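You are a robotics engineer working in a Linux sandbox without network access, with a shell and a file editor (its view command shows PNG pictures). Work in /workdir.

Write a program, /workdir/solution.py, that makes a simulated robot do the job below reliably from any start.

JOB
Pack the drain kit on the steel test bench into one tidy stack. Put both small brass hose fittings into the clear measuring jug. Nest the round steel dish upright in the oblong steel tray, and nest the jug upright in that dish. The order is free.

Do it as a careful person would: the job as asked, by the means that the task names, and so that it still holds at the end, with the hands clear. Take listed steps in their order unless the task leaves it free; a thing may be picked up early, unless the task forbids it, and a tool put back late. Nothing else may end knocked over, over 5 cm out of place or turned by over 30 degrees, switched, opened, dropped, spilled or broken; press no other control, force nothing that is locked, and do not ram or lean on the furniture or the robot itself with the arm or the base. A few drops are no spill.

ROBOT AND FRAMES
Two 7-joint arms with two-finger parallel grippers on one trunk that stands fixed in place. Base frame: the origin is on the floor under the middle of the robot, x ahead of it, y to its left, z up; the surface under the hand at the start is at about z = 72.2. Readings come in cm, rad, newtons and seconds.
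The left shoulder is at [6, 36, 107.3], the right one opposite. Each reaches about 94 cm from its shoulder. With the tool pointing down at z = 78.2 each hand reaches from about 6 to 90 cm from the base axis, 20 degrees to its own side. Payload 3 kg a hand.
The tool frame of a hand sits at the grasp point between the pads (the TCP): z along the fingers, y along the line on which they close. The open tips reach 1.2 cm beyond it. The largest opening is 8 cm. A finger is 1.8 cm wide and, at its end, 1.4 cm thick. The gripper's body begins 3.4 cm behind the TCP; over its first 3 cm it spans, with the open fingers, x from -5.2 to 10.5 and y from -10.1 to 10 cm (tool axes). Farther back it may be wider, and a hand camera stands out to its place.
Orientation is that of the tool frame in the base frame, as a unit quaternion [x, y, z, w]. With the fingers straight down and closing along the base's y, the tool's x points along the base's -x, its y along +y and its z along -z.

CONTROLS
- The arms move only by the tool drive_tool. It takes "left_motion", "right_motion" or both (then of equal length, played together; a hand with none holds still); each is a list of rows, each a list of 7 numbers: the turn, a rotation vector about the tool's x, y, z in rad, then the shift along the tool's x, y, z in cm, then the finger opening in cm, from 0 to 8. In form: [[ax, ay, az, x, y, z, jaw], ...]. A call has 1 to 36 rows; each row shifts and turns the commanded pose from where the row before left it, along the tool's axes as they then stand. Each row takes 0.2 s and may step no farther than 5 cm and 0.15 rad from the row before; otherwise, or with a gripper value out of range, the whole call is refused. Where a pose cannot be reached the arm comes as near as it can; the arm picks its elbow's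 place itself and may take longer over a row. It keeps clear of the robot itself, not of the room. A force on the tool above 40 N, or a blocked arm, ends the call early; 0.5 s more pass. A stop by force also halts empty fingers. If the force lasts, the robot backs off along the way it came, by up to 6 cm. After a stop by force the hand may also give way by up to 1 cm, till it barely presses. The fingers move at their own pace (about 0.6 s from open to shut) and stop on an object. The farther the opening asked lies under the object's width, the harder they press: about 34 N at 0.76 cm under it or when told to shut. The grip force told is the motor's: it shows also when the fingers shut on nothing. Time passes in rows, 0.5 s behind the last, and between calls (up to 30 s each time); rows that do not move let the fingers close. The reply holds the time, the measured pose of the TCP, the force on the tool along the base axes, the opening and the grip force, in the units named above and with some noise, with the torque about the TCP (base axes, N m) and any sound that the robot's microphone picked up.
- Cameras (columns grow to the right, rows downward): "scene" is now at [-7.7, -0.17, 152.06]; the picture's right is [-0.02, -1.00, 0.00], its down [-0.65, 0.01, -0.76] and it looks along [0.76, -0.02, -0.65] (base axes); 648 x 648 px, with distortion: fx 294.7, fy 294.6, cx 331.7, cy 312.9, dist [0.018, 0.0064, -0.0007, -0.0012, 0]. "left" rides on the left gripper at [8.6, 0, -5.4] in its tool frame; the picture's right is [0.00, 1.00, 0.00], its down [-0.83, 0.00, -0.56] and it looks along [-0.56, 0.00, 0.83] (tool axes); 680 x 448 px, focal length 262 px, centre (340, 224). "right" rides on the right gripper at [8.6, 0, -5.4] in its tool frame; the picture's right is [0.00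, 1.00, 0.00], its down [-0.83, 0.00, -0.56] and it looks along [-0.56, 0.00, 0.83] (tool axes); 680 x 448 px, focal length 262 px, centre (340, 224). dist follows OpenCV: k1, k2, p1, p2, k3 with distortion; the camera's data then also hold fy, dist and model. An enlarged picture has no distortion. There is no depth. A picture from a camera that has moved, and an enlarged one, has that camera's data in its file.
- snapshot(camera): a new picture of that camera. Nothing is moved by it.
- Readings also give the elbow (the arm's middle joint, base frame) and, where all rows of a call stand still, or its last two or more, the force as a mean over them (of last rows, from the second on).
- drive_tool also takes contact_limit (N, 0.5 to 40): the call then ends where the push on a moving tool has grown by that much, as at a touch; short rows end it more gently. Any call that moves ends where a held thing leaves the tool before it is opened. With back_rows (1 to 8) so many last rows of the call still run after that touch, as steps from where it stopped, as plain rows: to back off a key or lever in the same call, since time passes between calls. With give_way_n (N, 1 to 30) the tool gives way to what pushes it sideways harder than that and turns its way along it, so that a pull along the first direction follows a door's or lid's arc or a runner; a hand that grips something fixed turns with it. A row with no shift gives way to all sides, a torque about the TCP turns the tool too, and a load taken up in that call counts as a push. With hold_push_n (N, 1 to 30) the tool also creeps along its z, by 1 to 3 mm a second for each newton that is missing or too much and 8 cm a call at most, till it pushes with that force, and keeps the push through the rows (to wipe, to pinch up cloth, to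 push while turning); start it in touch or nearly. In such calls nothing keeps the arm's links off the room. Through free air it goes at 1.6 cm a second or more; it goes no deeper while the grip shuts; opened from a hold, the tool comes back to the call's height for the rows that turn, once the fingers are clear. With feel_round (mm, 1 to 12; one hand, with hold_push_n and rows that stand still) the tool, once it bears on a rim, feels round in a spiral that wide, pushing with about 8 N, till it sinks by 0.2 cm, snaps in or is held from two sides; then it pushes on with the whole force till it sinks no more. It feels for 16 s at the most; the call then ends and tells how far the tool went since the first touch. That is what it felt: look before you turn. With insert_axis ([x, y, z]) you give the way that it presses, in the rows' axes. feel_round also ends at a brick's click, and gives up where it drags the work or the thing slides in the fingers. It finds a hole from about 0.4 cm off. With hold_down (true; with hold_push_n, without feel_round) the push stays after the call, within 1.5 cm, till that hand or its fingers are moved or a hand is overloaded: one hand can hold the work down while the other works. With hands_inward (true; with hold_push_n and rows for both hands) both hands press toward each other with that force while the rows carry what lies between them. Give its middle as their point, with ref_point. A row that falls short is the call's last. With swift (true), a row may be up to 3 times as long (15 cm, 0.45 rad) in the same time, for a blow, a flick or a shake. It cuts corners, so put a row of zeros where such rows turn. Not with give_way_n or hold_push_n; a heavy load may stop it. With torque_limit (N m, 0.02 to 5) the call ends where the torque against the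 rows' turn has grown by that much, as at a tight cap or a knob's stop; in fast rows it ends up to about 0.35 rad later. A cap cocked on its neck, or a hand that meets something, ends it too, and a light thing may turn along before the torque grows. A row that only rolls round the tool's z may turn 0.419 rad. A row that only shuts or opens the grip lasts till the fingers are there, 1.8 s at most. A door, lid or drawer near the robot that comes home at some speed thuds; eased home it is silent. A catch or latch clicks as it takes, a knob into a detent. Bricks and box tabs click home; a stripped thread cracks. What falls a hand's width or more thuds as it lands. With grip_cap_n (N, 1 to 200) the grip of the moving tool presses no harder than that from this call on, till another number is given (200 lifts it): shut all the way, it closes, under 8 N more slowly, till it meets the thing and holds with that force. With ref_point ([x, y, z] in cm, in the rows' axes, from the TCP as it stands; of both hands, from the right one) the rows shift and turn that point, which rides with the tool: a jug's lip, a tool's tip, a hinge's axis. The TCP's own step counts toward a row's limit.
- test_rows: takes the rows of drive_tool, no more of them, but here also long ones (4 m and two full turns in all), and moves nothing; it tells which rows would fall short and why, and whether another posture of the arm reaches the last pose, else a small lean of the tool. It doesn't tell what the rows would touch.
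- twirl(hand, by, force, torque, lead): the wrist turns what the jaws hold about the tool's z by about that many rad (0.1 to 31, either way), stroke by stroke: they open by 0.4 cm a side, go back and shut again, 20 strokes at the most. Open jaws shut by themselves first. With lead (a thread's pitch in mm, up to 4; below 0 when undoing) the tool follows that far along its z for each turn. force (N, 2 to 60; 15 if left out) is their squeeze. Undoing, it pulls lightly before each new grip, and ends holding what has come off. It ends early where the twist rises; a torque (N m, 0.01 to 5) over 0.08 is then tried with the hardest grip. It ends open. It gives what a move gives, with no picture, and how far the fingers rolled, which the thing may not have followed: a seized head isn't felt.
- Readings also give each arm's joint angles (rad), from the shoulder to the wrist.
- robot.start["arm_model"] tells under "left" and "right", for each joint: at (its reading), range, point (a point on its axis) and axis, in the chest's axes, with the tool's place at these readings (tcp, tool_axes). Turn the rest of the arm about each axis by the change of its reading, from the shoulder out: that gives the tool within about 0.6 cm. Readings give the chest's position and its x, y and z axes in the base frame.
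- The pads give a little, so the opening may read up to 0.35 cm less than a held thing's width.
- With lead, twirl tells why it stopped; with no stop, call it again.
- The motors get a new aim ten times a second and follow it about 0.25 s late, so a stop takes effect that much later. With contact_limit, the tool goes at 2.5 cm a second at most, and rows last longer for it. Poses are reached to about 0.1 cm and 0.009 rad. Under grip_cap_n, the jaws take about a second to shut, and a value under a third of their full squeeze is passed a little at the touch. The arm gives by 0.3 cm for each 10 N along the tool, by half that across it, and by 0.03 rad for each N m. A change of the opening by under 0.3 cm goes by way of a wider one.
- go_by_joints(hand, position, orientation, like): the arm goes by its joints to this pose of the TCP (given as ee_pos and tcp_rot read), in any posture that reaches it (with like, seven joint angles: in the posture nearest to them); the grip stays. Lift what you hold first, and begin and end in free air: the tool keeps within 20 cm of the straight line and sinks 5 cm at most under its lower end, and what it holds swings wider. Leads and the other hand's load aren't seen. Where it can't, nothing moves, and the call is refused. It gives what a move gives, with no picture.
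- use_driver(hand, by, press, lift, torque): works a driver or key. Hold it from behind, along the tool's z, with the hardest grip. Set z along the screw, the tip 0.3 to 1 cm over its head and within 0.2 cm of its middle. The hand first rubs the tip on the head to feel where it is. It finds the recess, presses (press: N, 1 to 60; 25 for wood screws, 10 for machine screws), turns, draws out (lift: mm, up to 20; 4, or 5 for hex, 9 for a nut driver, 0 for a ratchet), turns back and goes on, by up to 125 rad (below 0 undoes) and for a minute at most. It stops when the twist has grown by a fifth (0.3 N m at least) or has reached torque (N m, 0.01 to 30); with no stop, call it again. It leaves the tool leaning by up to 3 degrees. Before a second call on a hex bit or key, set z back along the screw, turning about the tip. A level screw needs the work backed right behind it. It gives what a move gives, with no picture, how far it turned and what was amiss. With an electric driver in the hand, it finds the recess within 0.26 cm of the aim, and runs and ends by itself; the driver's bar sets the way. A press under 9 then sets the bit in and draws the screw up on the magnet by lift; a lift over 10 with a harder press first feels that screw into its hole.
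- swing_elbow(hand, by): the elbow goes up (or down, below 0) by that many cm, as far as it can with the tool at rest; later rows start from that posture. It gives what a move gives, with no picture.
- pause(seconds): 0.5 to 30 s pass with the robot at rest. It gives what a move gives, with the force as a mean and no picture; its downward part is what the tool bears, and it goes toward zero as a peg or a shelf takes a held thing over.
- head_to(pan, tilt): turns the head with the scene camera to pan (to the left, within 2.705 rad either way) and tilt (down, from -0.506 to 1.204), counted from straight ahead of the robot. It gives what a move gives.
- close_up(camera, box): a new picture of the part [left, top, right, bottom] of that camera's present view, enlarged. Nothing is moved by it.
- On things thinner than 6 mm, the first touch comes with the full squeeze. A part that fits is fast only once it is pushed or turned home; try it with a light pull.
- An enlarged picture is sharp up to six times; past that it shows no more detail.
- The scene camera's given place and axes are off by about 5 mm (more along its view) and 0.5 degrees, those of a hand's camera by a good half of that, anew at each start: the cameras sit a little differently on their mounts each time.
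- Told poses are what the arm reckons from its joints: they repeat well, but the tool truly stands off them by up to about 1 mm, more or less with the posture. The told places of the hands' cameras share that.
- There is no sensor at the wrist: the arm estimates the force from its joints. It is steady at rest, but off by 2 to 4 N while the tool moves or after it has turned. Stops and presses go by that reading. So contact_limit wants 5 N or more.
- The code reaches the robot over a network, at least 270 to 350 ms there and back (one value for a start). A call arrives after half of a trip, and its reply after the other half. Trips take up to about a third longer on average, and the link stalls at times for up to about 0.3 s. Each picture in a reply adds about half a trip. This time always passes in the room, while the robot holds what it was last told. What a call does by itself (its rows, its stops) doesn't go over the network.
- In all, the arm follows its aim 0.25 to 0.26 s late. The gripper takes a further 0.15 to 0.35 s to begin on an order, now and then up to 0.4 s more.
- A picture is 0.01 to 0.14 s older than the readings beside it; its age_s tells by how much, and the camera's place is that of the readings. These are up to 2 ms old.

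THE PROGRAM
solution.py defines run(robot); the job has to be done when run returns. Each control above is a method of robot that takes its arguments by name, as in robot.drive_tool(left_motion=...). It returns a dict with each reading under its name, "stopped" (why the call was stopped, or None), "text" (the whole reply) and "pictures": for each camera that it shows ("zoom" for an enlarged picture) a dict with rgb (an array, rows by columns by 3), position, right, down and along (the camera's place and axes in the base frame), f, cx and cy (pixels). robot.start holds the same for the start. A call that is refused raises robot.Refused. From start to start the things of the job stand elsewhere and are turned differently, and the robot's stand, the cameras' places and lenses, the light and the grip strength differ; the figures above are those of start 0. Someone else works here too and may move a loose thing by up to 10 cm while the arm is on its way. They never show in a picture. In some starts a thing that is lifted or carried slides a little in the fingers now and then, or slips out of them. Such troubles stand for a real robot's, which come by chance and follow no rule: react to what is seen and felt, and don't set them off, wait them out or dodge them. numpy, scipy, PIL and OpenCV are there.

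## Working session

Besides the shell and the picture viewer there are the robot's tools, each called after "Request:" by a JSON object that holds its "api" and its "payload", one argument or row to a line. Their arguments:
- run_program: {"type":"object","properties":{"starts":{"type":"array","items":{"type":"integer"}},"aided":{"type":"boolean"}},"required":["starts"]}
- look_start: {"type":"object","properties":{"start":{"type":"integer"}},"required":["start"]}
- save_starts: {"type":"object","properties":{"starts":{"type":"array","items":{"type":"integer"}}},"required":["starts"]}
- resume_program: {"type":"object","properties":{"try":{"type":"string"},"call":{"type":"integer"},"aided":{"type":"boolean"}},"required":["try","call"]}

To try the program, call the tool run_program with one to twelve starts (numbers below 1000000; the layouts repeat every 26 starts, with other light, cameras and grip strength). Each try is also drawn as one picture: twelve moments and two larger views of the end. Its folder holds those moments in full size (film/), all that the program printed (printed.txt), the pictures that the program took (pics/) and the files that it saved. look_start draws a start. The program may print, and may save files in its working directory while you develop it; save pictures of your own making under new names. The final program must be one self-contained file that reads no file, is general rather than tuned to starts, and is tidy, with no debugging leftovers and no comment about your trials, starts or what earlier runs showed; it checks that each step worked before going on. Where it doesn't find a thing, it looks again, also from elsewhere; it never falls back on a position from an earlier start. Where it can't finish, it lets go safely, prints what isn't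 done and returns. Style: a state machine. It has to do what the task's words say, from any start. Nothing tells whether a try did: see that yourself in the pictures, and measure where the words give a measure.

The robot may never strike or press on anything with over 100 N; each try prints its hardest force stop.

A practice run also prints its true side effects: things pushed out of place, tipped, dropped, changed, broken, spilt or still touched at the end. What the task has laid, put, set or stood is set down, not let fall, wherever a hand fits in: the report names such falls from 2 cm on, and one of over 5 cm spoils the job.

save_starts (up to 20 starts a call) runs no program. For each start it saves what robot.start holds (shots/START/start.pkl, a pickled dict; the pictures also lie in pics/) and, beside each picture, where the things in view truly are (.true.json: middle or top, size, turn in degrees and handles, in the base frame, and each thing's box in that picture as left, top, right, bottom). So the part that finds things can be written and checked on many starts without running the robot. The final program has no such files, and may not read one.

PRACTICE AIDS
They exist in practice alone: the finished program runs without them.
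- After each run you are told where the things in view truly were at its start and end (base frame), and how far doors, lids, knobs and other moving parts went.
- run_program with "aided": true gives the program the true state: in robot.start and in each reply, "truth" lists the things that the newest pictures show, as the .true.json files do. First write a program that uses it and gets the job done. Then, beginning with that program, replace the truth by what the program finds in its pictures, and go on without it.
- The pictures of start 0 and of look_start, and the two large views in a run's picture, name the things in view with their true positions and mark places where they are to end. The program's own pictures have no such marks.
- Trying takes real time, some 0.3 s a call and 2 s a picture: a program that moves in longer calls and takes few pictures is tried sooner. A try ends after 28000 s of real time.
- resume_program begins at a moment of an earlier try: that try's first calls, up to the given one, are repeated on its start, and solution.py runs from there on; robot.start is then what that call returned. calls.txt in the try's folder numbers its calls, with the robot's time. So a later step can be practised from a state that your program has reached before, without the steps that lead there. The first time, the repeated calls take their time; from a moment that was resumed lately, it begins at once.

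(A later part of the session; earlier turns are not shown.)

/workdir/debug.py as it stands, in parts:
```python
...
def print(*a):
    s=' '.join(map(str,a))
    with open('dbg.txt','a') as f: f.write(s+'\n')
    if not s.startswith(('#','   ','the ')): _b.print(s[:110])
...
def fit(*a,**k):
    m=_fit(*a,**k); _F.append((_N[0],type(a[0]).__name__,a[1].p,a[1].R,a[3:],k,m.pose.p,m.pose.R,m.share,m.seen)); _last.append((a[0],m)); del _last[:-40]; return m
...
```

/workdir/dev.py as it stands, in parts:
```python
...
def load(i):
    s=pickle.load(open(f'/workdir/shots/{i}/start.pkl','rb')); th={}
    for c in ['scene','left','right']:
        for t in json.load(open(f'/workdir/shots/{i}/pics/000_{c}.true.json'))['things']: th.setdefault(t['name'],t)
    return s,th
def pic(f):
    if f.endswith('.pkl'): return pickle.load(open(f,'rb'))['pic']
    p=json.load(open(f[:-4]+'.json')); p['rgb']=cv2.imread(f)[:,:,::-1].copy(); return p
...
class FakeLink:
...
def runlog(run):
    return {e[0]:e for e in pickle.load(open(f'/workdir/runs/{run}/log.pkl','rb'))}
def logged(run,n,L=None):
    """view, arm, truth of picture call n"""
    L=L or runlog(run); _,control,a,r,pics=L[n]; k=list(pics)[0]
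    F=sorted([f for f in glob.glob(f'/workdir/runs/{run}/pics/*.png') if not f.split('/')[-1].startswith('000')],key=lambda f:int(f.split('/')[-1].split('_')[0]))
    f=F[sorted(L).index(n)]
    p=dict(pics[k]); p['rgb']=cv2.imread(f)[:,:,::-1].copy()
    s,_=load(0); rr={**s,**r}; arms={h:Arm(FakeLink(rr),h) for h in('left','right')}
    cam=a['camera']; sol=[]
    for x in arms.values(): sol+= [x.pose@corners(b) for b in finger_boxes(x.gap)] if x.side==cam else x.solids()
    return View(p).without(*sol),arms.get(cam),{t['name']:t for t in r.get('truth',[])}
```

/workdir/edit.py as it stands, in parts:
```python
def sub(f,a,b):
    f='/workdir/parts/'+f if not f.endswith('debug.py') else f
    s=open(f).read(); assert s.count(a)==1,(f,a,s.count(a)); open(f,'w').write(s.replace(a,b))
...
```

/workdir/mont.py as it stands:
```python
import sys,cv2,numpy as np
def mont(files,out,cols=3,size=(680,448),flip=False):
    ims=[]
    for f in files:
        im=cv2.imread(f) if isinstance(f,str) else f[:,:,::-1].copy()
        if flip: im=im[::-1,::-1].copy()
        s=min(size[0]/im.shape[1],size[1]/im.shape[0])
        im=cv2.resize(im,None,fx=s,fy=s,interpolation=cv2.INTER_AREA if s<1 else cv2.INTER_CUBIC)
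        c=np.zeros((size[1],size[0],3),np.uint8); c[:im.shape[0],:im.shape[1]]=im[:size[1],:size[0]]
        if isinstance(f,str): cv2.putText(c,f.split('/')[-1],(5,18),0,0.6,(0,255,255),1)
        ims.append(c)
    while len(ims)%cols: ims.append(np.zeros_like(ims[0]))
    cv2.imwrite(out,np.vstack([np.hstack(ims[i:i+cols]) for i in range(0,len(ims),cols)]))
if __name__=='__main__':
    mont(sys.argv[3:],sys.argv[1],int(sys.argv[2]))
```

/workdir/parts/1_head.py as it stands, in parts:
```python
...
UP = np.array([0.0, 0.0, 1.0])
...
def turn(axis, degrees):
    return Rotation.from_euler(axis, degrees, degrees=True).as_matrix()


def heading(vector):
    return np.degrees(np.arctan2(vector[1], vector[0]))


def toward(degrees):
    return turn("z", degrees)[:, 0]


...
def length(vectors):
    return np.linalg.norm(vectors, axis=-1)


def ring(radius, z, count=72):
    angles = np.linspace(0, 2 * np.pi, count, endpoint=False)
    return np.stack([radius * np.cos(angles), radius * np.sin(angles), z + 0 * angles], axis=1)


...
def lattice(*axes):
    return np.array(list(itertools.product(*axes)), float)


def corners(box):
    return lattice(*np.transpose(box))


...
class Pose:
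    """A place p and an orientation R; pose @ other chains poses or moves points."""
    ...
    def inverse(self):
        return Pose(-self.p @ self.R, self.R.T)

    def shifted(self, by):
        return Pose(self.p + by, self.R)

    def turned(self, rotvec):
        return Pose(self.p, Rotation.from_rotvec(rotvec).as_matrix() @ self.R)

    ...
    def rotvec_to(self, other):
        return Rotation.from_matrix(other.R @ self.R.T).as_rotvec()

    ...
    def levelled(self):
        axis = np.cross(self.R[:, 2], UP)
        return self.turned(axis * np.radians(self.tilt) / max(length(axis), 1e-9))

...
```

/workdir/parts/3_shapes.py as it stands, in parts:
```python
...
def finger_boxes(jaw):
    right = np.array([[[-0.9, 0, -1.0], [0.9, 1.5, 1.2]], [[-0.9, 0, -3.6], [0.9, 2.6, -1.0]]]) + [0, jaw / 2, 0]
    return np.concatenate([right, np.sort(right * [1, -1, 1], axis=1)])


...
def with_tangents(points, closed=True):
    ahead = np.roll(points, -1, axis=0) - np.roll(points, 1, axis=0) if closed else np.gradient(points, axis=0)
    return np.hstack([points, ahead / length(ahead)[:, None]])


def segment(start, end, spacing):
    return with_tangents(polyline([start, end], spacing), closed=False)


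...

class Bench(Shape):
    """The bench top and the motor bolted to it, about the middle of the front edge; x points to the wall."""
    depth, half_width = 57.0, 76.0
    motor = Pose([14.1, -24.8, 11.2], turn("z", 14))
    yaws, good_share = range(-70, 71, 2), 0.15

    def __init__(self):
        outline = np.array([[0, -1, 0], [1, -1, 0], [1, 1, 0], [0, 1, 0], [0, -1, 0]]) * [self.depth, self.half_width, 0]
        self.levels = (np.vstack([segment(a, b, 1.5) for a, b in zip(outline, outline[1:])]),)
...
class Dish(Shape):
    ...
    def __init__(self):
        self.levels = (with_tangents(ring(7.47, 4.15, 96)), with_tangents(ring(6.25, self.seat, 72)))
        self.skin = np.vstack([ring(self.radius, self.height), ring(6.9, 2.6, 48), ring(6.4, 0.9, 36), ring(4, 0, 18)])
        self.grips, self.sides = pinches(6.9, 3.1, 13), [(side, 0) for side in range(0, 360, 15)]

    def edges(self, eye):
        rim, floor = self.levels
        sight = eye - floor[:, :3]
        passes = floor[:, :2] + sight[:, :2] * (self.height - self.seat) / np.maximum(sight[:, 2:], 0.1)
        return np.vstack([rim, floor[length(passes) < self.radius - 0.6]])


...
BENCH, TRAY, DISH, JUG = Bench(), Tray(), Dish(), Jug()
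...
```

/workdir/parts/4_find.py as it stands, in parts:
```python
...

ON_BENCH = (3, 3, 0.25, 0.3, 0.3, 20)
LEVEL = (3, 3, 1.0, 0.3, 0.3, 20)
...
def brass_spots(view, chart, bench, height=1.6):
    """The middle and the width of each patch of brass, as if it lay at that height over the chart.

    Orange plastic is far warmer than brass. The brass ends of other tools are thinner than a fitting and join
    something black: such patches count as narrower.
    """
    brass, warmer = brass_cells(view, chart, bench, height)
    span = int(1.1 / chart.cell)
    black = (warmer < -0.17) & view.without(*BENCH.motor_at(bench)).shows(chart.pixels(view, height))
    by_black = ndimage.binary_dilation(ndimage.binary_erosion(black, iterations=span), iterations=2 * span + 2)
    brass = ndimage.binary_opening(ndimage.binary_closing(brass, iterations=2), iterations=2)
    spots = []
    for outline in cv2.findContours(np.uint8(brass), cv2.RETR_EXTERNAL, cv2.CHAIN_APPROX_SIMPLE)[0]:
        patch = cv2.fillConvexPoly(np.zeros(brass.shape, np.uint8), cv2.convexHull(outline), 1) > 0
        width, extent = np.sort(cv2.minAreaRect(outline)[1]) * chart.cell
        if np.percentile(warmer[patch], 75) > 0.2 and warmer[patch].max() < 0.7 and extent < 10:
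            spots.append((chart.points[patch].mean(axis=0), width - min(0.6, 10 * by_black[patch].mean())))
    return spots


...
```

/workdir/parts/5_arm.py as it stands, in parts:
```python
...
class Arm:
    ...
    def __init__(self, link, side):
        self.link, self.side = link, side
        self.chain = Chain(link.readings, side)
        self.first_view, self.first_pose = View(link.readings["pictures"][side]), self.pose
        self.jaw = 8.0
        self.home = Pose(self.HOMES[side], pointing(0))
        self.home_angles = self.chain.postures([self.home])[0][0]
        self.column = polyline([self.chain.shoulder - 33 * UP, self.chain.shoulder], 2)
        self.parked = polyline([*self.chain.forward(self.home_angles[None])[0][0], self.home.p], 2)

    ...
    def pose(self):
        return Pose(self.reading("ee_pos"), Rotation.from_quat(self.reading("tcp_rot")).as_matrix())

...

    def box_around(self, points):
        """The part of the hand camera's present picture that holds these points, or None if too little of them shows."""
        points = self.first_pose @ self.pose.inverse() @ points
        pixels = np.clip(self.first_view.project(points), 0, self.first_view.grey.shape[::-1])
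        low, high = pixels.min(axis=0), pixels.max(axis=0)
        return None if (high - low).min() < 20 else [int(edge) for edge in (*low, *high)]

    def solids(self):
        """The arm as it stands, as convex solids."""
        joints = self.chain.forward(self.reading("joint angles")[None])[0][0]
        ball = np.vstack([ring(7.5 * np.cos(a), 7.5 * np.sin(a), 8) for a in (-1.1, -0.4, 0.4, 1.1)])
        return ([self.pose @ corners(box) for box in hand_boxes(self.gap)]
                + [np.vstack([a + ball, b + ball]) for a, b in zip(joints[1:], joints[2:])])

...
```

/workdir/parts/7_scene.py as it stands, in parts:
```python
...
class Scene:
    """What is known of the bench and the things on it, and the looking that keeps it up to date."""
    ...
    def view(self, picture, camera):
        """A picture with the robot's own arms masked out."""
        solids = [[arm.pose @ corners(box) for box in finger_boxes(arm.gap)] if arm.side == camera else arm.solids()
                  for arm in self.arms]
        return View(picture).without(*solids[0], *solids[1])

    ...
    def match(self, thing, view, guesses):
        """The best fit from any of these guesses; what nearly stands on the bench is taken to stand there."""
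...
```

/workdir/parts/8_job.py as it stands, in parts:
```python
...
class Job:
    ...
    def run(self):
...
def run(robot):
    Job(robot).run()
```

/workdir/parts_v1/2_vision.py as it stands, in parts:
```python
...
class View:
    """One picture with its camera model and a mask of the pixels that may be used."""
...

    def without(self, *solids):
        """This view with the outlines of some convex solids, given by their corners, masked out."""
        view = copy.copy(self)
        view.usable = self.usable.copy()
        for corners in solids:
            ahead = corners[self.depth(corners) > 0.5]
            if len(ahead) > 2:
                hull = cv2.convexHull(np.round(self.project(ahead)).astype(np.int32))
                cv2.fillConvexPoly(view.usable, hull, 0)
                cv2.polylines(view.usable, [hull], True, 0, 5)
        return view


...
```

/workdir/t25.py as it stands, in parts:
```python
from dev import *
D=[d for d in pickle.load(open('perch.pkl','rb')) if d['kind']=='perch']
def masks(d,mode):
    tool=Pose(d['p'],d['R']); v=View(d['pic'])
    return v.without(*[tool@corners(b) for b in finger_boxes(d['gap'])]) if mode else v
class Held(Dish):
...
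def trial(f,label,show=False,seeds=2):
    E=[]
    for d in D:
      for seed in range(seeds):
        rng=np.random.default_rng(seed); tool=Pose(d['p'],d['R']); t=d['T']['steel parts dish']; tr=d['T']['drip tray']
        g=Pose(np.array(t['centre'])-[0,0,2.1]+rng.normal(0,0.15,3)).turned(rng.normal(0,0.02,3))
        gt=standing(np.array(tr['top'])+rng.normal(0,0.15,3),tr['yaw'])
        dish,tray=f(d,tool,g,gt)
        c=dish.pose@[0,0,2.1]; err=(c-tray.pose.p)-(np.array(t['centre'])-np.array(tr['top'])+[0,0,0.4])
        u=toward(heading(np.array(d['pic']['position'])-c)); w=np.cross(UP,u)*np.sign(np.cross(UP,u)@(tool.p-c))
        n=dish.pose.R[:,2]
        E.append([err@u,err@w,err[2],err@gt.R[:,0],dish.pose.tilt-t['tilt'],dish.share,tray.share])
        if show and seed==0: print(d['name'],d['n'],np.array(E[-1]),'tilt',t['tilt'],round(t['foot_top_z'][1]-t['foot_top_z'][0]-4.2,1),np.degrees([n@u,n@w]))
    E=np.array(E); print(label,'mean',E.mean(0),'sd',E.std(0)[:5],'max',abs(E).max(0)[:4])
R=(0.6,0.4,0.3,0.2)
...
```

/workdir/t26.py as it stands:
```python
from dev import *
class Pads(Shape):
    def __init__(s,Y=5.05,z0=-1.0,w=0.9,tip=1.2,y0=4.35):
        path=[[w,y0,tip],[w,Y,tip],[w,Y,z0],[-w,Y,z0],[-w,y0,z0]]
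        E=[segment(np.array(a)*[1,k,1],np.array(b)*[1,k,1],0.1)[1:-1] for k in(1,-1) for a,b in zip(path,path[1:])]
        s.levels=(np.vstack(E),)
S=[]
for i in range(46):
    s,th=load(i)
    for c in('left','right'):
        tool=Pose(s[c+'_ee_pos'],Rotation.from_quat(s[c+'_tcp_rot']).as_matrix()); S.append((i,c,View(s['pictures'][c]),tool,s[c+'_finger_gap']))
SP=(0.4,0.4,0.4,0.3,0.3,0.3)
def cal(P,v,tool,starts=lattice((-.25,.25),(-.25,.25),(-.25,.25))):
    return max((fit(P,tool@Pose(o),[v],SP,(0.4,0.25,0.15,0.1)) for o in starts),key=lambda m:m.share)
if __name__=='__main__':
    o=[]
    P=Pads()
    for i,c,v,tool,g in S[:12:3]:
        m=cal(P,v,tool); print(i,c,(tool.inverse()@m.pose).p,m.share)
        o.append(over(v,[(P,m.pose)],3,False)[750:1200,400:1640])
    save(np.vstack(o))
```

```bash
cd /workdir && cat > t29.py <<'E'
exec(open('t25.py').read().split("if __name__")[0])
exec(open('t26.py').read().split("if __name__")[0].replace('from dev import *',''))
P=Pads(Y=4.9,z0=-0.5,tip=0.9,w=0.96,y0=4.2); OFF={}
for d in D:
    i=int(d['name'].split('start')[1]); r=runlog(d['name'])[d['n']]; h=r[2]['camera']
    _,_,v,tool,_=S[2*i+(h=='right')]
    off=tool.inverse()@cal(P,v,tool).pose; t=Pose(d['p'],d['R']); C=t@off.inverse()@t.inverse(); p=d['pic']
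    p['position']=C@p['position']
    for k in('right','down','along'): p[k]=C.R@p[k]
pickle.dump(D,open('perchcal.pkl','wb'))
E
python t29.py; cat > t30.py <<'E'
exec(open('t25.py').read().split("if __name__")[0].replace('perch.pkl','perchcal.pkl'))
def pinned(sp=0.12,tz=0.15,reaches=R,unmask=False,multi=False,piv=(6.85,3.2),tray=TRAY,**k):
    def f(d,tool,g,gt):
        h=g.inverse()@tool; pivot=piv[0]*toward(heading(h.p))+piv[1]*UP
        g=g.shifted(tool.p-g@pivot); sh=Held(h,**k) 
        if not unmask: sh.front=-99
        v=masks(d,not unmask)
        G=[g]+([(g@Pose(pivot)).turned(0.03*a)@Pose(-pivot) for a in ring(1,0,4)] if multi else [])
        dish=max((fit(sh,x,[v],(sp,sp,sp,8,8,8),reaches,pivot) for x in G),key=lambda m:m.share)
        return dish,fit(tray,gt,[masks(d,1).without(dish.pose@DISH.skin)],(3,3,tz,.3,.3,20),R)
    return f
if __name__=='__main__':
    trial(base,'base')
    trial(pinned(),'pinned')
    trial(pinned(fz=1.25),'pinned fz')
    trial(pinned(fz=1.25,sp=0.04),'pinned fz .04')
    trial(pinned(fz=1.25,sp=0.04,unmask=True),'pinned fz .04 unmask')
    trial(pinned(fz=1.25,sp=0.04,multi=True),'pinned fz .04 multi',True)
    trial(pinned(fz=1.25,sp=0.04,multi=True,unmask=True),'pinned fz .04 multi unmask')
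    trial(pinned(fz=1.25,sp=0.04,multi=True,tz=1),'pinned fz .04 multi tz1')
    trial(pinned(fz=1.25,sp=0.04,multi=True,tz=0.03),'pinned fz .04 multi tz.03')
E
python t30.py
```

```text
base mean [ 0.13  0.09  0.12  0.02 -0.48  0.52  0.76] sd [0.13 0.12 0.08 0.14 0.72] max [0.41 0.39 0.25 0.32]
pinned mean [0.07 0.1  0.15 0.02 0.27 0.47 0.73] sd [0.16 0.15 0.34 0.14 1.75] max [0.56 0.56 1.54 0.41]
pinned fz mean [0.07 0.07 0.18 0.01 0.4  0.63 0.73] sd [0.14 0.15 0.34 0.11 1.67] max [0.53 0.56 1.56 0.38]
pinned fz .04 mean [ 0.11  0.06  0.18 -0.03  0.5   0.57  0.74] sd [0.23 0.14 0.34 0.2  1.66] max [1.12 0.54 1.58 0.97]
pinned fz .04 unmask mean [0.08 0.08 0.18 0.   0.5  0.59 0.74] sd [0.19 0.18 0.34 0.18 1.7 ] max [0.95 0.66 1.57 0.82]
024_start0 91 [-0.04 -0.02  0.1  -0.02 -0.67  0.6   0.75] tilt 1 0.3 [-0.18 -0.27]
024_start7 147 [0.47 0.47 1.57 0.2  5.89 0.3  0.58] tilt 1 0.2 [ 5.01 -4.71]
025_start1 81 [ 0.25 -0.2   0.09 -0.22  0.72  0.54  0.81] tilt 0 0.1 [-0.63 -0.36]
025_start16 54 [-0.05 -0.14  0.01 -0.    0.75  0.61  0.69] tilt 0 0.0 [0.65 0.39]
025_start4 112 [ 0.07  0.1   0.11  0.02 -0.14  0.47  0.75] tilt 1 0.3 [-0.1   0.85]
028_start10 63 [-0.09 -0.01  0.01  0.03  0.34  0.68  0.82] tilt 1 0.4 [ 1.28 -0.39]
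028_start11 85 [ 0.07  0.03 -0.01  0.01  0.38  0.58  0.75] tilt 0 0.1 [0.02 0.38]
028_start11 87 [ 0.03  0.12  0.05 -0.09 -0.44  0.53  0.76] tilt 1 0.3 [-0.23 -0.52]
028_start2 67 [ 0.07  0.12  0.14  0.08 -0.84  0.65  0.75] tilt 2 0.5 [ 0.83 -0.82]
028_start2 69 [0.01 0.11 0.14 0.02 0.26 0.58 0.78] tilt 1 0.5 [ 1.15 -0.51]
028_start23 84 [-0.   -0.03  0.11  0.03  0.02  0.71  0.77] tilt 1 0.2 [ 0.85 -0.57]
028_start24 139 [0.   0.3  0.05 0.09 0.32 0.45 0.64] tilt 1 0.3 [-0.36  1.27]
028_start3 60 [ 0.06  0.08  0.07 -0.05 -0.41  0.65  0.76] tilt 1 0.3 [ 0.58 -0.09]
028_start3 82 [ 0.02  0.04  0.13  0.04 -0.66  0.69  0.79] tilt 2 0.6 [ 0.91 -0.98]
028_start5 66 [ 0.03 -0.03  0.12  0.05  0.28  0.69  0.69] tilt 1 0.5 [-1.13 -0.61]
028_start5 68 [ 0.07 -0.    0.09  0.05 -0.74  0.7   0.66] tilt 1 0.1 [-0.25  0.03]
028_start6 108 [ 0.11  0.03  0.07 -0.06 -0.1   0.73  0.67] tilt 1 0.4 [ 0.58 -0.69]
028_start8 60 [-0.    0.11 -0.03  0.08  0.44  0.61  0.71] tilt 0 0.1 [ 0.44 -0.02]
028_start9 65 [ 0.18  0.07  0.17 -0.16 -0.61  0.7   0.84] tilt 2 0.5 [ 0.25 -1.36]
028_start9 84 [0.14 0.57 0.46 0.23 4.35 0.31 0.73] tilt 0 0.1 [-4.27 -0.79]
pinned fz .04 multi mean [0.07 0.08 0.16 0.01 0.45 0.59 0.73] sd [0.12 0.18 0.3  0.1  1.61] max [0.5  0.58 1.57 0.24]
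pinned fz .04 multi unmask mean [ 0.09  0.07  0.19 -0.    0.44  0.6   0.74] sd [0.18 0.17 0.36 0.16 1.61] max [0.9  0.66 1.58 0.76]
pinned fz .04 multi tz1 mean [0.08 0.08 0.2  0.01 0.45 0.59 0.76] sd [0.12 0.17 0.31 0.1  1.61] max [0.5  0.53 1.63 0.24]
pinned fz .04 multi tz.03 mean [0.06 0.11 0.1  0.02 0.45 0.59 0.65] sd [0.11 0.19 0.3  0.1  1.61] max [0.49 0.67 1.52 0.32]
```

```bash
cd /workdir && cat > t31.py <<'E'
exec(open('t30.py').read().split("if __name__")[0])
def moved(v,C):
    v=copy.copy(v); v.eye=C@v.eye; v.axes=v.axes@C.R.T; return v
def radial(sp=0.06,sl=0.5,tz=0.15,reaches=R,unmask=False,multi=0.03,wall=6.85,tray=TRAY,**k):
    def f(d,tool,g,gt):
        h=g.inverse()@tool; pivot=(wall+0.23*(h.p[2]-3.2))*toward(heading(h.p))+h.p[2]*UP
        sh=Held(h,**k) 
        if not unmask: sh.front=-99
        v=moved(masks(d,not unmask),tool.inverse())
        G=[Pose(pivot,h.R).turned(multi*a).inverse() for a in [0*UP]+(list(ring(1,0,4)) if multi else [])]
        dish=max((fit(sh,x,[v],(sl,sp,sl,8,8,8),reaches,pivot) for x in G),key=lambda m:m.share); dish.pose=tool@dish.pose
        return dish,fit(tray,gt,[masks(d,1).without(dish.pose@DISH.skin)],(3,3,tz,.3,.3,20),R)
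    return f
if __name__=='__main__':
    trial(radial(fz=1.25,sp=0.5),'loose multi')
    trial(radial(fz=1.25),'radial',True)
    trial(radial(fz=1.25,multi=0),'radial single')
    trial(radial(fz=1.25,sp=0.03),'radial .03')
    trial(radial(fz=1.25,sp=0.12),'radial .12')
    trial(radial(fz=1.3),'fz1.3')
    trial(radial(fz=1.2),'fz1.2')
    trial(radial(fz=1.25,floor=6.2),'fl6.2')
    trial(radial(fz=1.25,rim=7.52),'rim')
    trial(radial(fz=1.25,unmask=True),'unmask')
    trial(radial(fz=1.25,reaches=(0.6,0.4,0.25,0.15)),'reach')
E
python t31.py
```

```text
Traceback (most recent call last):
  File "/workdir/t31.py", line 1, in <module>
    exec(open('t30.py').read().split("if __name__")[0])
    ~~~~^^^^^^^^^^^^^^^^^^^^^^^^^^^^^^^^^^^^^^^^^^^^^^^
  File "<string>", line 1
    exec(open('t25.py').read().split("
                                     ^
SyntaxError: unterminated string literal (detected at line 1)
```

```bash
cd /workdir && sed -i '1s/.*/exec(open("t25.py").read().split("if __name__")[0].replace("perch.pkl","perchcal.pkl"))/' t31.py && python t31.py
```

```text
loose multi mean [ 0.05  0.03  0.08  0.02 -0.18  0.72  0.74] sd [0.09 0.07 0.08 0.07 0.43] max [0.28 0.21 0.25 0.15]
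024_start0 91 [-0.   -0.    0.12 -0.   -0.61  0.65  0.75] tilt 1 0.3 [-0.3  -0.25]
024_start7 147 [ 0.35  0.17  0.32  0.23 -0.48  0.64  0.58] tilt 1 0.2 [-0.44  0.29]
025_start1 81 [-0.03 -0.05 -0.02 -0.04  0.12  0.58  0.79] tilt 0 0.1 [0.04 0.11]
025_start16 54 [ 0.04 -0.09  0.08  0.06  0.21  0.67  0.69] tilt 0 0.0 [0.21 0.06]
025_start4 112 [ 0.19  0.1   0.21  0.13 -0.29  0.66  0.75] tilt 1 0.3 [-0.66  0.25]
028_start10 63 [-0.02  0.    0.06  0.01  0.18  0.78  0.82] tilt 1 0.4 [ 0.97 -0.68]
028_start11 85 [ 0.01  0.   -0.04  0.01  0.5   0.63  0.75] tilt 0 0.1 [0.2  0.46]
028_start11 87 [-0.05  0.08 -0.01 -0.1  -0.7   0.66  0.76] tilt 1 0.3 [ 0.16 -0.26]
028_start2 67 [ 0.16  0.11  0.2   0.17 -0.9   0.69  0.75] tilt 2 0.5 [ 0.44 -1.01]
028_start2 69 [0.12 0.1  0.22 0.13 0.01 0.69 0.8 ] tilt 1 0.5 [ 0.67 -0.76]
028_start23 84 [-0.02 -0.03  0.09  0.02  0.11  0.73  0.77] tilt 1 0.2 [ 1.02 -0.45]
028_start24 139 [ 0.35  0.06  0.22 -0.31  0.46  0.62  0.63] tilt 1 0.3 [-1.27  0.71]
028_start3 60 [ 0.08  0.08  0.09 -0.06 -0.48  0.65  0.76] tilt 1 0.3 [ 0.49 -0.17]
028_start3 82 [-0.03  0.04  0.08  0.05 -0.56  0.66  0.79] tilt 2 0.6 [ 1.16 -0.84]
028_start5 66 [-0.01  0.    0.07 -0.01  0.03  0.68  0.68] tilt 1 0.5 [-0.92 -0.47]
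028_start5 68 [ 0.04  0.01  0.07  0.03 -0.83  0.7   0.66] tilt 1 0.1 [-0.15  0.08]
028_start6 108 [ 0.12  0.04  0.08 -0.06 -0.08  0.74  0.67] tilt 1 0.4 [ 0.51 -0.76]
028_start8 60 [0.03 0.11 0.   0.05 0.37 0.62 0.71] tilt 0 0.1 [ 0.22 -0.3 ]
028_start9 65 [ 0.07  0.11  0.1  -0.05 -0.72  0.8   0.85] tilt 2 0.5 [ 0.73 -1.06]
028_start9 84 [ 0.28  0.1  -0.04 -0.16  0.24  0.95  0.74] tilt 0 0.1 [-0.16 -0.17]
radial mean [ 0.08  0.05  0.1   0.   -0.17  0.69  0.73] sd [0.12 0.07 0.09 0.12 0.45] max [0.36 0.17 0.32 0.32]
radial single mean [ 0.08  0.05  0.1   0.   -0.17  0.69  0.73] sd [0.12 0.07 0.09 0.12 0.45] max [0.36 0.17 0.32 0.32]
radial .03 mean [ 0.08  0.05  0.1   0.   -0.16  0.69  0.73] sd [0.13 0.07 0.1  0.12 0.46] max [0.38 0.2  0.32 0.34]
radial .12 mean [ 0.07  0.04  0.09  0.01 -0.19  0.71  0.74] sd [0.09 0.05 0.09 0.09 0.43] max [0.28 0.13 0.29 0.19]
fz1.3 mean [ 0.07  0.05  0.09  0.01 -0.17  0.65  0.74] sd [0.15 0.06 0.11 0.12 0.47] max [0.38 0.19 0.33 0.33]
fz1.2 mean [ 0.07  0.05  0.09  0.   -0.13  0.68  0.73] sd [0.13 0.07 0.09 0.11 0.46] max [0.35 0.18 0.31 0.32]
fl6.2 mean [ 0.08  0.05  0.1   0.   -0.15  0.68  0.73] sd [0.12 0.07 0.09 0.12 0.45] max [0.37 0.17 0.32 0.34]
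rim mean [ 0.04  0.07  0.09 -0.01 -0.18  0.68  0.74] sd [0.12 0.07 0.09 0.1  0.46] max [0.35 0.21 0.29 0.3 ]
unmask mean [ 0.08  0.04  0.09 -0.01 -0.18  0.69  0.73] sd [0.13 0.07 0.1  0.13 0.46] max [0.39 0.17 0.32 0.35]
reach mean [ 0.09  0.04  0.1  -0.   -0.17  0.65  0.74] sd [0.12 0.06 0.09 0.12 0.45] max [0.37 0.17 0.32 0.33]
```

```bash
cd /workdir && cat > t32.py <<'E'
exec(open("t31.py").read().split("\nif __name__")[0])
trial(radial(fz=1.25,sp=0.5,multi=0),'loose single',seeds=3)
trial(radial(fz=1.25,sp=0.3,sl=0.3,multi=0,rim=7.5),'.3 single 7.5',seeds=3)
trial(radial(fz=1.25,sp=0.5,rim=7.5),'loose multi 7.5',True,seeds=3)
trial(radial(fz=1.25,sp=0.5,rim=7.5,floor=6.2),'loose multi 7.5 6.2',seeds=3)
trial(radial(fz=1.25,sp=0.5,rim=7.5,tz=1),'loose multi 7.5 tz1',seeds=3)
trial(radial(fz=1.25,sp=0.5,rim=7.5,tz=.25),'loose multi 7.5 tz.25',seeds=3)
trial(radial(fz=1.25,sp=0.5,rim=7.5,rz=4.1),'loose multi 7.5 4.1',seeds=3)
E
python t32.py
```

```text
loose single mean [ 0.04  0.03  0.08  0.01 -0.18  0.71  0.74] sd [0.1  0.08 0.08 0.08 0.43] max [0.29 0.23 0.25 0.29]
.3 single 7.5 mean [ 0.01  0.04  0.07 -0.   -0.17  0.7   0.74] sd [0.1  0.08 0.07 0.08 0.5 ] max [0.42 0.46 0.23 0.26]
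024_start0 91 [-0.01  0.03  0.13 -0.03 -0.6   0.66  0.75] tilt 1 0.3 [-0.39 -0.11]
024_start7 147 [ 0.12  0.    0.22  0.1  -0.62  0.73  0.58] tilt 1 0.2 [-0.23 -0.31]
025_start1 81 [0.1  0.1  0.04 0.09 0.46 0.66 0.79] tilt 0 0.1 [-0.18  0.42]
025_start16 54 [ 0.06 -0.03  0.09  0.06  0.16  0.72  0.69] tilt 0 0.0 [0.08 0.14]
025_start4 112 [-0.05 -0.04  0.12 -0.03 -0.61  0.68  0.75] tilt 1 0.3 [-0.32  0.23]
028_start10 63 [ 0.05  0.09  0.09  0.06 -0.03  0.82  0.82] tilt 1 0.4 [ 0.77 -0.59]
028_start11 85 [-0.13 -0.06 -0.09 -0.01  0.48  0.64  0.75] tilt 0 0.1 [0.34 0.33]
028_start11 87 [-0.2   0.01 -0.02 -0.11 -0.48  0.65  0.77] tilt 1 0.3 [ 0.31 -0.42]
028_start2 67 [ 0.1   0.09  0.18  0.1  -0.83  0.71  0.75] tilt 2 0.5 [ 0.49 -1.07]
028_start2 69 [0.03 0.07 0.18 0.04 0.15 0.69 0.78] tilt 1 0.5 [ 0.79 -0.83]
028_start23 84 [-0.02  0.02  0.09 -0.02 -0.05  0.71  0.77] tilt 1 0.2 [ 0.9  -0.32]
028_start24 139 [ 0.   -0.11  0.08 -0.04 -0.14  0.72  0.63] tilt 1 0.3 [-0.67  0.54]
028_start3 60 [-0.06  0.01  0.03  0.06 -0.24  0.6   0.76] tilt 1 0.3 [ 0.69 -0.31]
028_start3 82 [-0.1   0.02  0.04  0.04 -0.5   0.67  0.79] tilt 2 0.6 [ 1.23 -0.85]
028_start5 66 [-0.06  0.    0.06 -0.06  0.03  0.69  0.68] tilt 1 0.5 [-0.91 -0.48]
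028_start5 68 [ 0.01  0.02  0.06 -0.   -0.79  0.69  0.66] tilt 1 0.1 [-0.19  0.09]
028_start6 108 [-0.   -0.03  0.02 -0.02  0.08  0.75  0.67] tilt 1 0.4 [ 0.69 -0.82]
028_start8 60 [-0.02  0.1  -0.01  0.08  0.38  0.62  0.71] tilt 0 0.1 [ 0.22 -0.31]
028_start9 65 [ 0.1   0.15  0.11 -0.07 -0.84  0.8   0.85] tilt 2 0.5 [ 0.6 -1. ]
028_start9 84 [ 0.25  0.17 -0.04 -0.1   0.22  0.95  0.74] tilt 0 0.1 [-0.17 -0.15]
loose multi 7.5 mean [ 0.01  0.03  0.07  0.01 -0.19  0.71  0.73] sd [0.1  0.08 0.08 0.06 0.43] max [0.28 0.22 0.22 0.13]
loose multi 7.5 6.2 mean [-0.01  0.02  0.06  0.01 -0.16  0.7   0.73] sd [0.11 0.08 0.08 0.06 0.43] max [0.31 0.22 0.2  0.13]
loose multi 7.5 tz1 mean [ 0.01  0.03  0.11  0.   -0.19  0.71  0.76] sd [0.11 0.07 0.07 0.07 0.43] max [0.32 0.16 0.27 0.18]
loose multi 7.5 tz.25 mean [ 0.01  0.03  0.09  0.01 -0.19  0.71  0.75] sd [0.11 0.07 0.07 0.07 0.43] max [0.31 0.18 0.24 0.15]
loose multi 7.5 4.1 mean [ 0.03  0.05  0.12  0.01 -0.26  0.66  0.74] sd [0.11 0.09 0.07 0.08 0.5 ] max [0.29 0.22 0.26 0.21]
```

```bash
cd /workdir && rm -rf parts_v2 && cp -r parts parts_v2 && python - <<'E'
from edit import *
sub('2_vision.py','''    def without(self, *solids):''','''    def moved(self, by):
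        """This view with its camera's place and axes corrected by a pose."""
        view = copy.copy(self)
        view.eye, view.axes = by @ self.eye, self.axes @ by.R.T
        return view

    def without(self, *solids):''')
sub('3_shapes.py','''class Bench(Shape):''','''class Pads(Shape):
    """The outline of the dark finger pads in the tool frame, as the hand's own camera sees it."""

    def __init__(self, jaw):
        path = np.array([[0.96, 0.2, 0.9], [0.96, 0.9, 0.9], [0.96, 0.9, -0.5], [-0.96, 0.9, -0.5], [-0.96, 0.2, -0.5]])
        paths = [(path + [0, jaw / 2, 0]) * [1, side, 1] for side in (1, -1)]
        self.levels = (np.vstack([segment(a, b, 0.1)[1:-1] for path in paths for a, b in zip(path, path[1:])]),)


class Bench(Shape):''')
sub('3_shapes.py','''ring(7.47, 4.15, 96)), with_tangents(ring(6.25, self.seat, 72)))''','''ring(self.radius, 4.15, 144)), with_tangents(ring(6.25, 1.25, 72)))''')
sub('3_shapes.py','''(self.height - self.seat) / np.maximum''','''(self.height - floor[:, 2:3]) / np.maximum''')
sub('4_find.py','''warmer[patch].max() < 0.7''','''np.percentile(warmer[patch], 90) < 0.58''')
sub('5_arm.py','''        self.jaw = 8.0
''','''        self.mount_error = self.find_mount_error()
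        self.jaw = 8.0
''')
sub('5_arm.py','''    def box_around(self''','''    def find_mount_error(self):
        """The camera sits a little off its told place: by as much as it sees the hand's own pads off theirs."""
        best = max((fit(Pads(self.gap), self.pose @ Pose(guess), [self.first_view], AS_TOLD, (0.4, 0.25, 0.15, 0.1))
                    for guess in lattice(*3 * [(-0.3, 0.3)])), key=lambda match: match.share)
        return self.pose.inverse() @ best.pose if best.share > 0.6 else Pose()

    def own_view(self, picture):
        return View(picture).moved(self.pose @ self.mount_error.inverse() @ self.pose.inverse())

    def box_around(self''')
sub('4_find.py','''ON_BENCH = (3''','''AS_TOLD = (0.4, 0.4, 0.4, 0.3, 0.3, 0.3)
ON_BENCH = (3''')
sub('7_scene.py','''        solids = [[arm.pose @ corners(box) for box in finger_boxes(arm.gap)] if arm.side == camera else arm.solids()
                  for arm in self.arms]
        return View(picture).without(*solids[0], *solids[1])''','''        view = next((arm.own_view(picture) for arm in self.arms if arm.side == camera), None) or View(picture)
        for arm in self.arms:
            fingers = [arm.pose @ corners(box) for box in finger_boxes(arm.gap)]
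            view = view.without(*(fingers if arm.side == camera else arm.solids()))
        return view''')
E
python - <<'E'
import re
s=open('/workdir/dev.py').read()
i=s.index('def logged(')
s=s[:i]+'''_ARMS={}
def run_arms(run):
    """arms of that run's start (calibrated), with a link whose readings can be set"""
    if run not in _ARMS:
        i=int(run.split('start')[1]); s,_=load(i if i<46 else i%26)
        if i>=46: s={**s,'pictures':{c:pic(f'/workdir/runs/{run}/pics/000_{c}.png') for c in('left','right')},**pickle.load(open(f'/workdir/runs/{run}/start.pkl','rb'))}
        link=FakeLink(dict(s)); _ARMS[run]=[Arm(link,h) for h in('left','right')]
    return _ARMS[run]
def logged(run,n,L=None):
    """view, arm, truth of picture call n"""
    L=L or runlog(run); _,control,a,r,pics=L[n]; k=list(pics)[0]
    F=sorted([f for f in glob.glob(f'/workdir/runs/{run}/pics/*.png') if not f.split('/')[-1].startswith('000')],key=lambda f:int(f.split('/')[-1].split('_')[0]))
    f=F[sorted(L).index(n)]
    p=dict(pics[k]); p['rgb']=cv2.imread(f)[:,:,::-1].copy()
    arms=[copy.copy(x) for x in run_arms(run)]; link=FakeLink({**arms[0].link.readings,**r})
    for x in arms: x.link=link
    cam=a['camera']
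    return Scene(link,arms).view(p,cam),{x.side:x for x in arms}.get(cam),{t['name']:t for t in r.get('truth',[])}
'''
open('/workdir/dev.py','w').write(s)
E
cat t18.py | head -30
```

```text
from dev import *
def jugpose(th):
    t,m=th['jug'],th['measuring jug']; top=np.array(t['top']); c=np.array(m['centre'])-1.5*toward(t['yaw'])
    z=(c-top)/length(c-top); R=Pose(R=turn('z',t['yaw'])).turned(np.cross(UP,z)).R
    return Pose(top-0.4*z,R)
if __name__=='__main__':
  ims=[]
  for run,n in (('025_start16',83),('025_start16',114),('025_start4',142),('024_start0',113)):
    v,arm,th=logged(run,n); P=jugpose(th)
    m=fit(JUG,P,[v],LOOSE); m2=fit(JUG,P,[v],LOOSE,(0.5,0.3,0.2)); print(P.tilt,m.share,m.pose.p-P.p,m.pose.tilt,'|',m2.share,m2.pose.p-P.p,m2.pose.tilt)
    im=over(v,[(JUG,P),(JUG,m2.pose)],1.1); ims.append(cv2.resize(im,(750,int(750*im.shape[0]/im.shape[1]))))
  H=max(i.shape[0] for i in ims); ims=[np.pad(i,((0,H-i.shape[0]),(0,0),(0,0))) for i in ims]
  save(np.vstack([np.hstack(ims[:2]),np.hstack(ims[2:])]))
```

```bash
cd /workdir && cat > t33.py <<'E'
from dev import *
import re,os
def jugpose(th):
    t,m=th['jug'],th['measuring jug']; top=np.array(t['top']); c=np.array(m['centre'])-1.5*toward(t['yaw'])
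    z=(c-top)/length(c-top); R=Pose(R=turn('z',t['yaw'])).turned(np.cross(UP,z)).R
    return Pose(top-0.4*z,R)
def jugcases():
    C=[]
    for run in sorted(glob.glob('runs/02[4-9]_*')+glob.glob('runs/0[3-9]*')):
        name=run.split('/')[-1]; f=run+'/dbg.txt' if os.path.exists(run+'/dbg.txt') else run+'/printed.txt'
        if not os.path.exists(run+'/log.pkl'): continue
        L=runlog(name); first=None
        for line in open(f):
            if re.match(r'#\d+ t\d+ lift',line): first=None
            m=re.match(r'\s+#(\d+) in hand jug',line)
            if m and int(m.group(1)) in L:
                n=int(m.group(1)); v,arm,T=logged(name,n,L)
                if 'jug' not in T or 'measuring jug' not in T: continue
                P=jugpose(T); hold=P.inverse()@arm.pose; 
                if first is None:
                    first=(P.levelled().inverse()@arm.pose); first.p=hold.p.copy()
                C.append((name,n,v,arm.pose,arm.gap,P,first,T['measuring jug']['tilt']))
    return C
if __name__=='__main__':
    C=jugcases(); pickle.dump([(a,b,{k:x for k,x in v.__dict__.items()},t.p,t.R,g,P.p,P.R,f.p,f.R,tt) for a,b,v,t,g,P,f,tt in C],open('jugs.pkl','wb'))
    for name,n,v,tool,gap,P,first,tt in C:
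        hold=P.inverse()@tool; rot=np.degrees(first.R.T@first.rotvec_to(hold))
        print(name,n,'gap',gap,'r',round(length(hold.p[:2]),2),'z',round(hold.p[2],2),'side',round(heading(hold.p)),'rot(tool)',rot,'tilt',tt,round(P.tilt,1),'lean',round(180-tool.tilt))
E
python t33.py
```

```text
024_start0 103 gap 0.44 r 5.63 z 12.78 side 90 rot(tool) [ 0.26 -0.03  0.  ] tilt 1 0.3 lean 4
024_start0 106 gap 0.44 r 5.57 z 13.05 side 89 rot(tool) [ 0.   -1.66 -0.52] tilt 1 1.4 lean 5
024_start7 159 gap 0.35 r 5.53 z 12.69 side 83 rot(tool) [-0.04  0.03  0.  ] tilt 0 0.0 lean 4
024_start7 161 gap 0.35 r 5.56 z 12.65 side 83 rot(tool) [-0.36 -0.07 -0.15] tilt 0 0.3 lean 4
025_start1 31 gap 0.44 r 5.56 z 12.58 side 88 rot(tool) [-0.22  0.01  0.  ] tilt 0 0.2 lean 4
025_start1 33 gap 0.44 r 5.68 z 12.58 side 87 rot(tool) [-0.53  0.49  0.94] tilt 1 0.6 lean 4
025_start1 95 gap 0.42 r 5.58 z 12.67 side 93 rot(tool) [ 0.36  0.14 -0.01] tilt 1 0.4 lean 4
025_start1 97 gap 0.42 r 5.56 z 12.72 side 91 rot(tool) [0.42 0.7  0.04] tilt 1 1.3 lean 5
025_start16 66 gap 0.32 r 5.77 z 12.53 side 75 rot(tool) [ 1.32  0.45 -0.03] tilt 1 1.4 lean 4
025_start16 68 gap 0.32 r 5.54 z 12.69 side 75 rot(tool) [ 0.02  0.62 -0.08] tilt 1 1.5 lean 5
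025_start16 94 gap 0.35 r 5.57 z 12.22 side 82 rot(tool) [2.86 0.57 0.03] tilt 3 2.9 lean 2
025_start16 96 gap 0.35 r 5.57 z 12.27 side 82 rot(tool) [2.77 0.25 1.05] tilt 1 0.4 lean 5
025_start4 51 gap 0.46 r 5.7 z 12.51 side 90 rot(tool) [ 0.8  -0.08  0.01] tilt 0 0.8 lean 4
025_start4 53 gap 0.46 r 5.69 z 12.51 side 90 rot(tool) [ 0.37 -0.13  0.36] tilt 1 1.0 lean 5
025_start4 126 gap 0.46 r 5.66 z 13.12 side -85 rot(tool) [ 1.    0.5  -0.49] tilt 1 1.2 lean 25
025_start4 128 gap 0.46 r 5.85 z 13.26 side -81 rot(tool) [ 2.43  0.27 -5.33] tilt 3 3.6 lean 24
028_start10 76 gap 0.41 r 5.54 z 12.62 side 84 rot(tool) [-0.08  0.12  0.01] tilt 1 0.1 lean 4
028_start10 80 gap 0.41 r 5.57 z 12.57 side 83 rot(tool) [-0.71 -0.07 -0.17] tilt 1 0.2 lean 4
028_start11 100 gap 0.44 r 5.59 z 12.62 side 86 rot(tool) [ 0.14 -0.12 -0.01] tilt 0 0.2 lean 4
028_start11 104 gap 0.44 r 5.6 z 12.71 side 89 rot(tool) [-0.26  0.93 -0.61] tilt 1 1.9 lean 5
028_start23 97 gap 0.39 r 5.71 z 12.56 side -84 rot(tool) [ 1.1  -0.3   0.02] tilt 1 1.1 lean 3
028_start23 101 gap 0.39 r 5.54 z 12.67 side -83 rot(tool) [ 0.35 -0.85 -0.69] tilt 1 0.9 lean 4
028_start24 152 gap 0.43 r 5.65 z 13.1 side 83 rot(tool) [-0.84  0.07  0.38] tilt 1 0.9 lean 24
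028_start24 156 gap 0.41 r 5.72 z 13.06 side 83 rot(tool) [-0.82  3.39  2.98] tilt 3 3.7 lean 23
028_start24 159 gap 0.41 r 5.63 z 13.1 side 82 rot(tool) [-0.69  2.67  2.77] tilt 0 0.6 lean 21
028_start24 192 gap 0.41 r 5.56 z 13.2 side 83 rot(tool) [-0.3   0.25  0.16] tilt 1 0.4 lean 24
028_start24 196 gap 0.27 r 5.75 z 13.78 side 79 rot(tool) [1.68 9.96 5.44] tilt 9 9.3 lean 23
028_start3 96 gap 0.45 r 5.48 z 12.5 side 87 rot(tool) [-0.35  0.22 -0.02] tilt 0 0.4 lean 4
028_start3 101 gap 0.45 r 5.66 z 12.51 side 87 rot(tool) [ 0.79 -0.3   1.03] tilt 4 4.0 lean 3
028_start3 106 gap 0.45 r 5.5 z 12.51 side 88 rot(tool) [-0.02 -0.27  0.05] tilt 0 0.4 lean 4
028_start5 84 gap 0.36 r 5.58 z 12.55 side 96 rot(tool) [-0.35 -0.64 -0.04] tilt 0 0.7 lean 4
028_start5 88 gap 0.36 r 5.7 z 12.53 side 96 rot(tool) [-0.8  -0.53 -0.6 ] tilt 0 0.3 lean 4
028_start6 121 gap 0.46 r 5.6 z 12.64 side -89 rot(tool) [-0.01  0.81  0.06] tilt 0 0.8 lean 4
028_start6 125 gap 0.46 r 5.56 z 13.15 side -88 rot(tool) [-0.43  0.12  0.62] tilt 1 1.4 lean 5
028_start8 73 gap 0.45 r 5.68 z 12.67 side 87 rot(tool) [-0.25 -0.57 -0.04] tilt 0 0.6 lean 4
028_start8 77 gap 0.45 r 5.53 z 12.63 side 87 rot(tool) [-0.45 -0.36 -0.82] tilt 0 0.5 lean 4
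028_start9 97 gap 0.43 r 5.73 z 14.11 side -94 rot(tool) [-0.6  -0.49 -0.03] tilt 1 0.8 lean 4
028_start9 101 gap 0.43 r 5.78 z 14.06 side -91 rot(tool) [-0.78  0.49  0.21] tilt 1 1.3 lean 6
```

```bash
cd /workdir && for f in runs/028_*/dbg.txt; do echo == $f; grep -B2 -E "MOVED|^[a-z_]+: " $f | grep -v "^--" | cut -c1-150 | head -24; done 2>/dev/null | grep -v "^   #.* confirm" | awk '/==.*start(24|2)\//{skip=1;next} /==/{skip=0} !skip'
```

```text
== runs/028_start10/dbg.txt
== runs/028_start11/dbg.txt
   #56 in hand dish sh 0.58 seen 0.70 [57.84 25.47 75.03] y2 t8.1 err [ 0.14  0.24 -0.09] truetilt 8 gap 0.3
#56 t142 carry left cost 0.2 [84.96 21.7  77.85] lean 20 yaw 31 jaw 1.6 j5 0.3
carry: the left arm stopped: stopped in row 19 (left hand): the held thing left the tool; the commanded pose is now the measured one
== runs/028_start23/dbg.txt
   #15 fitting U sh 0.58 seen 1.00 [47.8   7.62] union err [-0.1   0.52] dyaw 0 tilt 0
#15 t34 grasp left cost 0.2 [47.8   7.62 74.  ] lean 0 yaw -72 jaw 5.2 j5 -0.0
   #17 MOVED brass hose union [47.9, 7.1, 73.7] -> [51.9, 3.1, 73.7] tilt 0
grasp: the fingers did not close on the fitting
   #53 fitting N sh 0.52 seen 1.00 [ 45.08 -49.67] nipple err [-0.12 -0.27] dyaw -0 tilt 0
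#53 t132 grasp right cost 10.7 [ 43.79 -49.    75.33] lean 61 yaw -133 jaw 8.0 j5 1.6
   #56 MOVED brass hose nipple [45.2, -49.4, 73.9] -> [44.7, -48.4, 74.1] tilt 6
== runs/028_start3/dbg.txt
== runs/028_start5/dbg.txt
   #34 fitting N sh 0.47 seen 1.00 [ 57.29 -26.16] nipple err [-0.21  0.24] dyaw -0 tilt 0
#34 t91 grasp right cost 10.0 [ 55.99 -26.82  75.33] lean 61 yaw 133 jaw 8.0 j5 -1.8
   #37 MOVED brass hose nipple [57.5, -26.4, 73.9] -> [57.0, -27.4, 74.0] tilt 0
#79 t191 grasp right cost 0.0 [62.83 -3.78 84.8 ] lean 4 yaw 89 jaw 3.0 j5 0.0
   #82 MOVED measuring jug [57.0, -5.8, 79.4] -> [57.0, -4.7, 79.4] tilt 0
== runs/028_start6/dbg.txt
#18 t48 lift gap 3.37 F [0.7 0.3 1.2] at [51.81 15.23 74.07]
#19 t50 carry right cost 0.0 [ 51.89 -10.19  84.3 ] lean 0 yaw 75 jaw 4.6 j5 0.0
carry: the right arm stopped: stopped in row 11 (right hand): the held thing left the tool; the commanded pose is now the measured one
   #59 fitting N sh 0.47 seen 1.00 [ 67.88 -35.64] nipple err [ 0.58 -0.34] dyaw 0 tilt 0
#59 t148 grasp right cost 8.1 [ 69.01 -34.72  75.16] lean 37 yaw -67 jaw 8.0 j5 -0.6
   #61 MOVED brass hose nipple [67.3, -35.3, 73.9] -> [75.1, -36.2, 73.9] tilt 0
grasp: the fingers did not close on the fitting
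== runs/028_start8/dbg.txt
== runs/028_start9/dbg.txt
```

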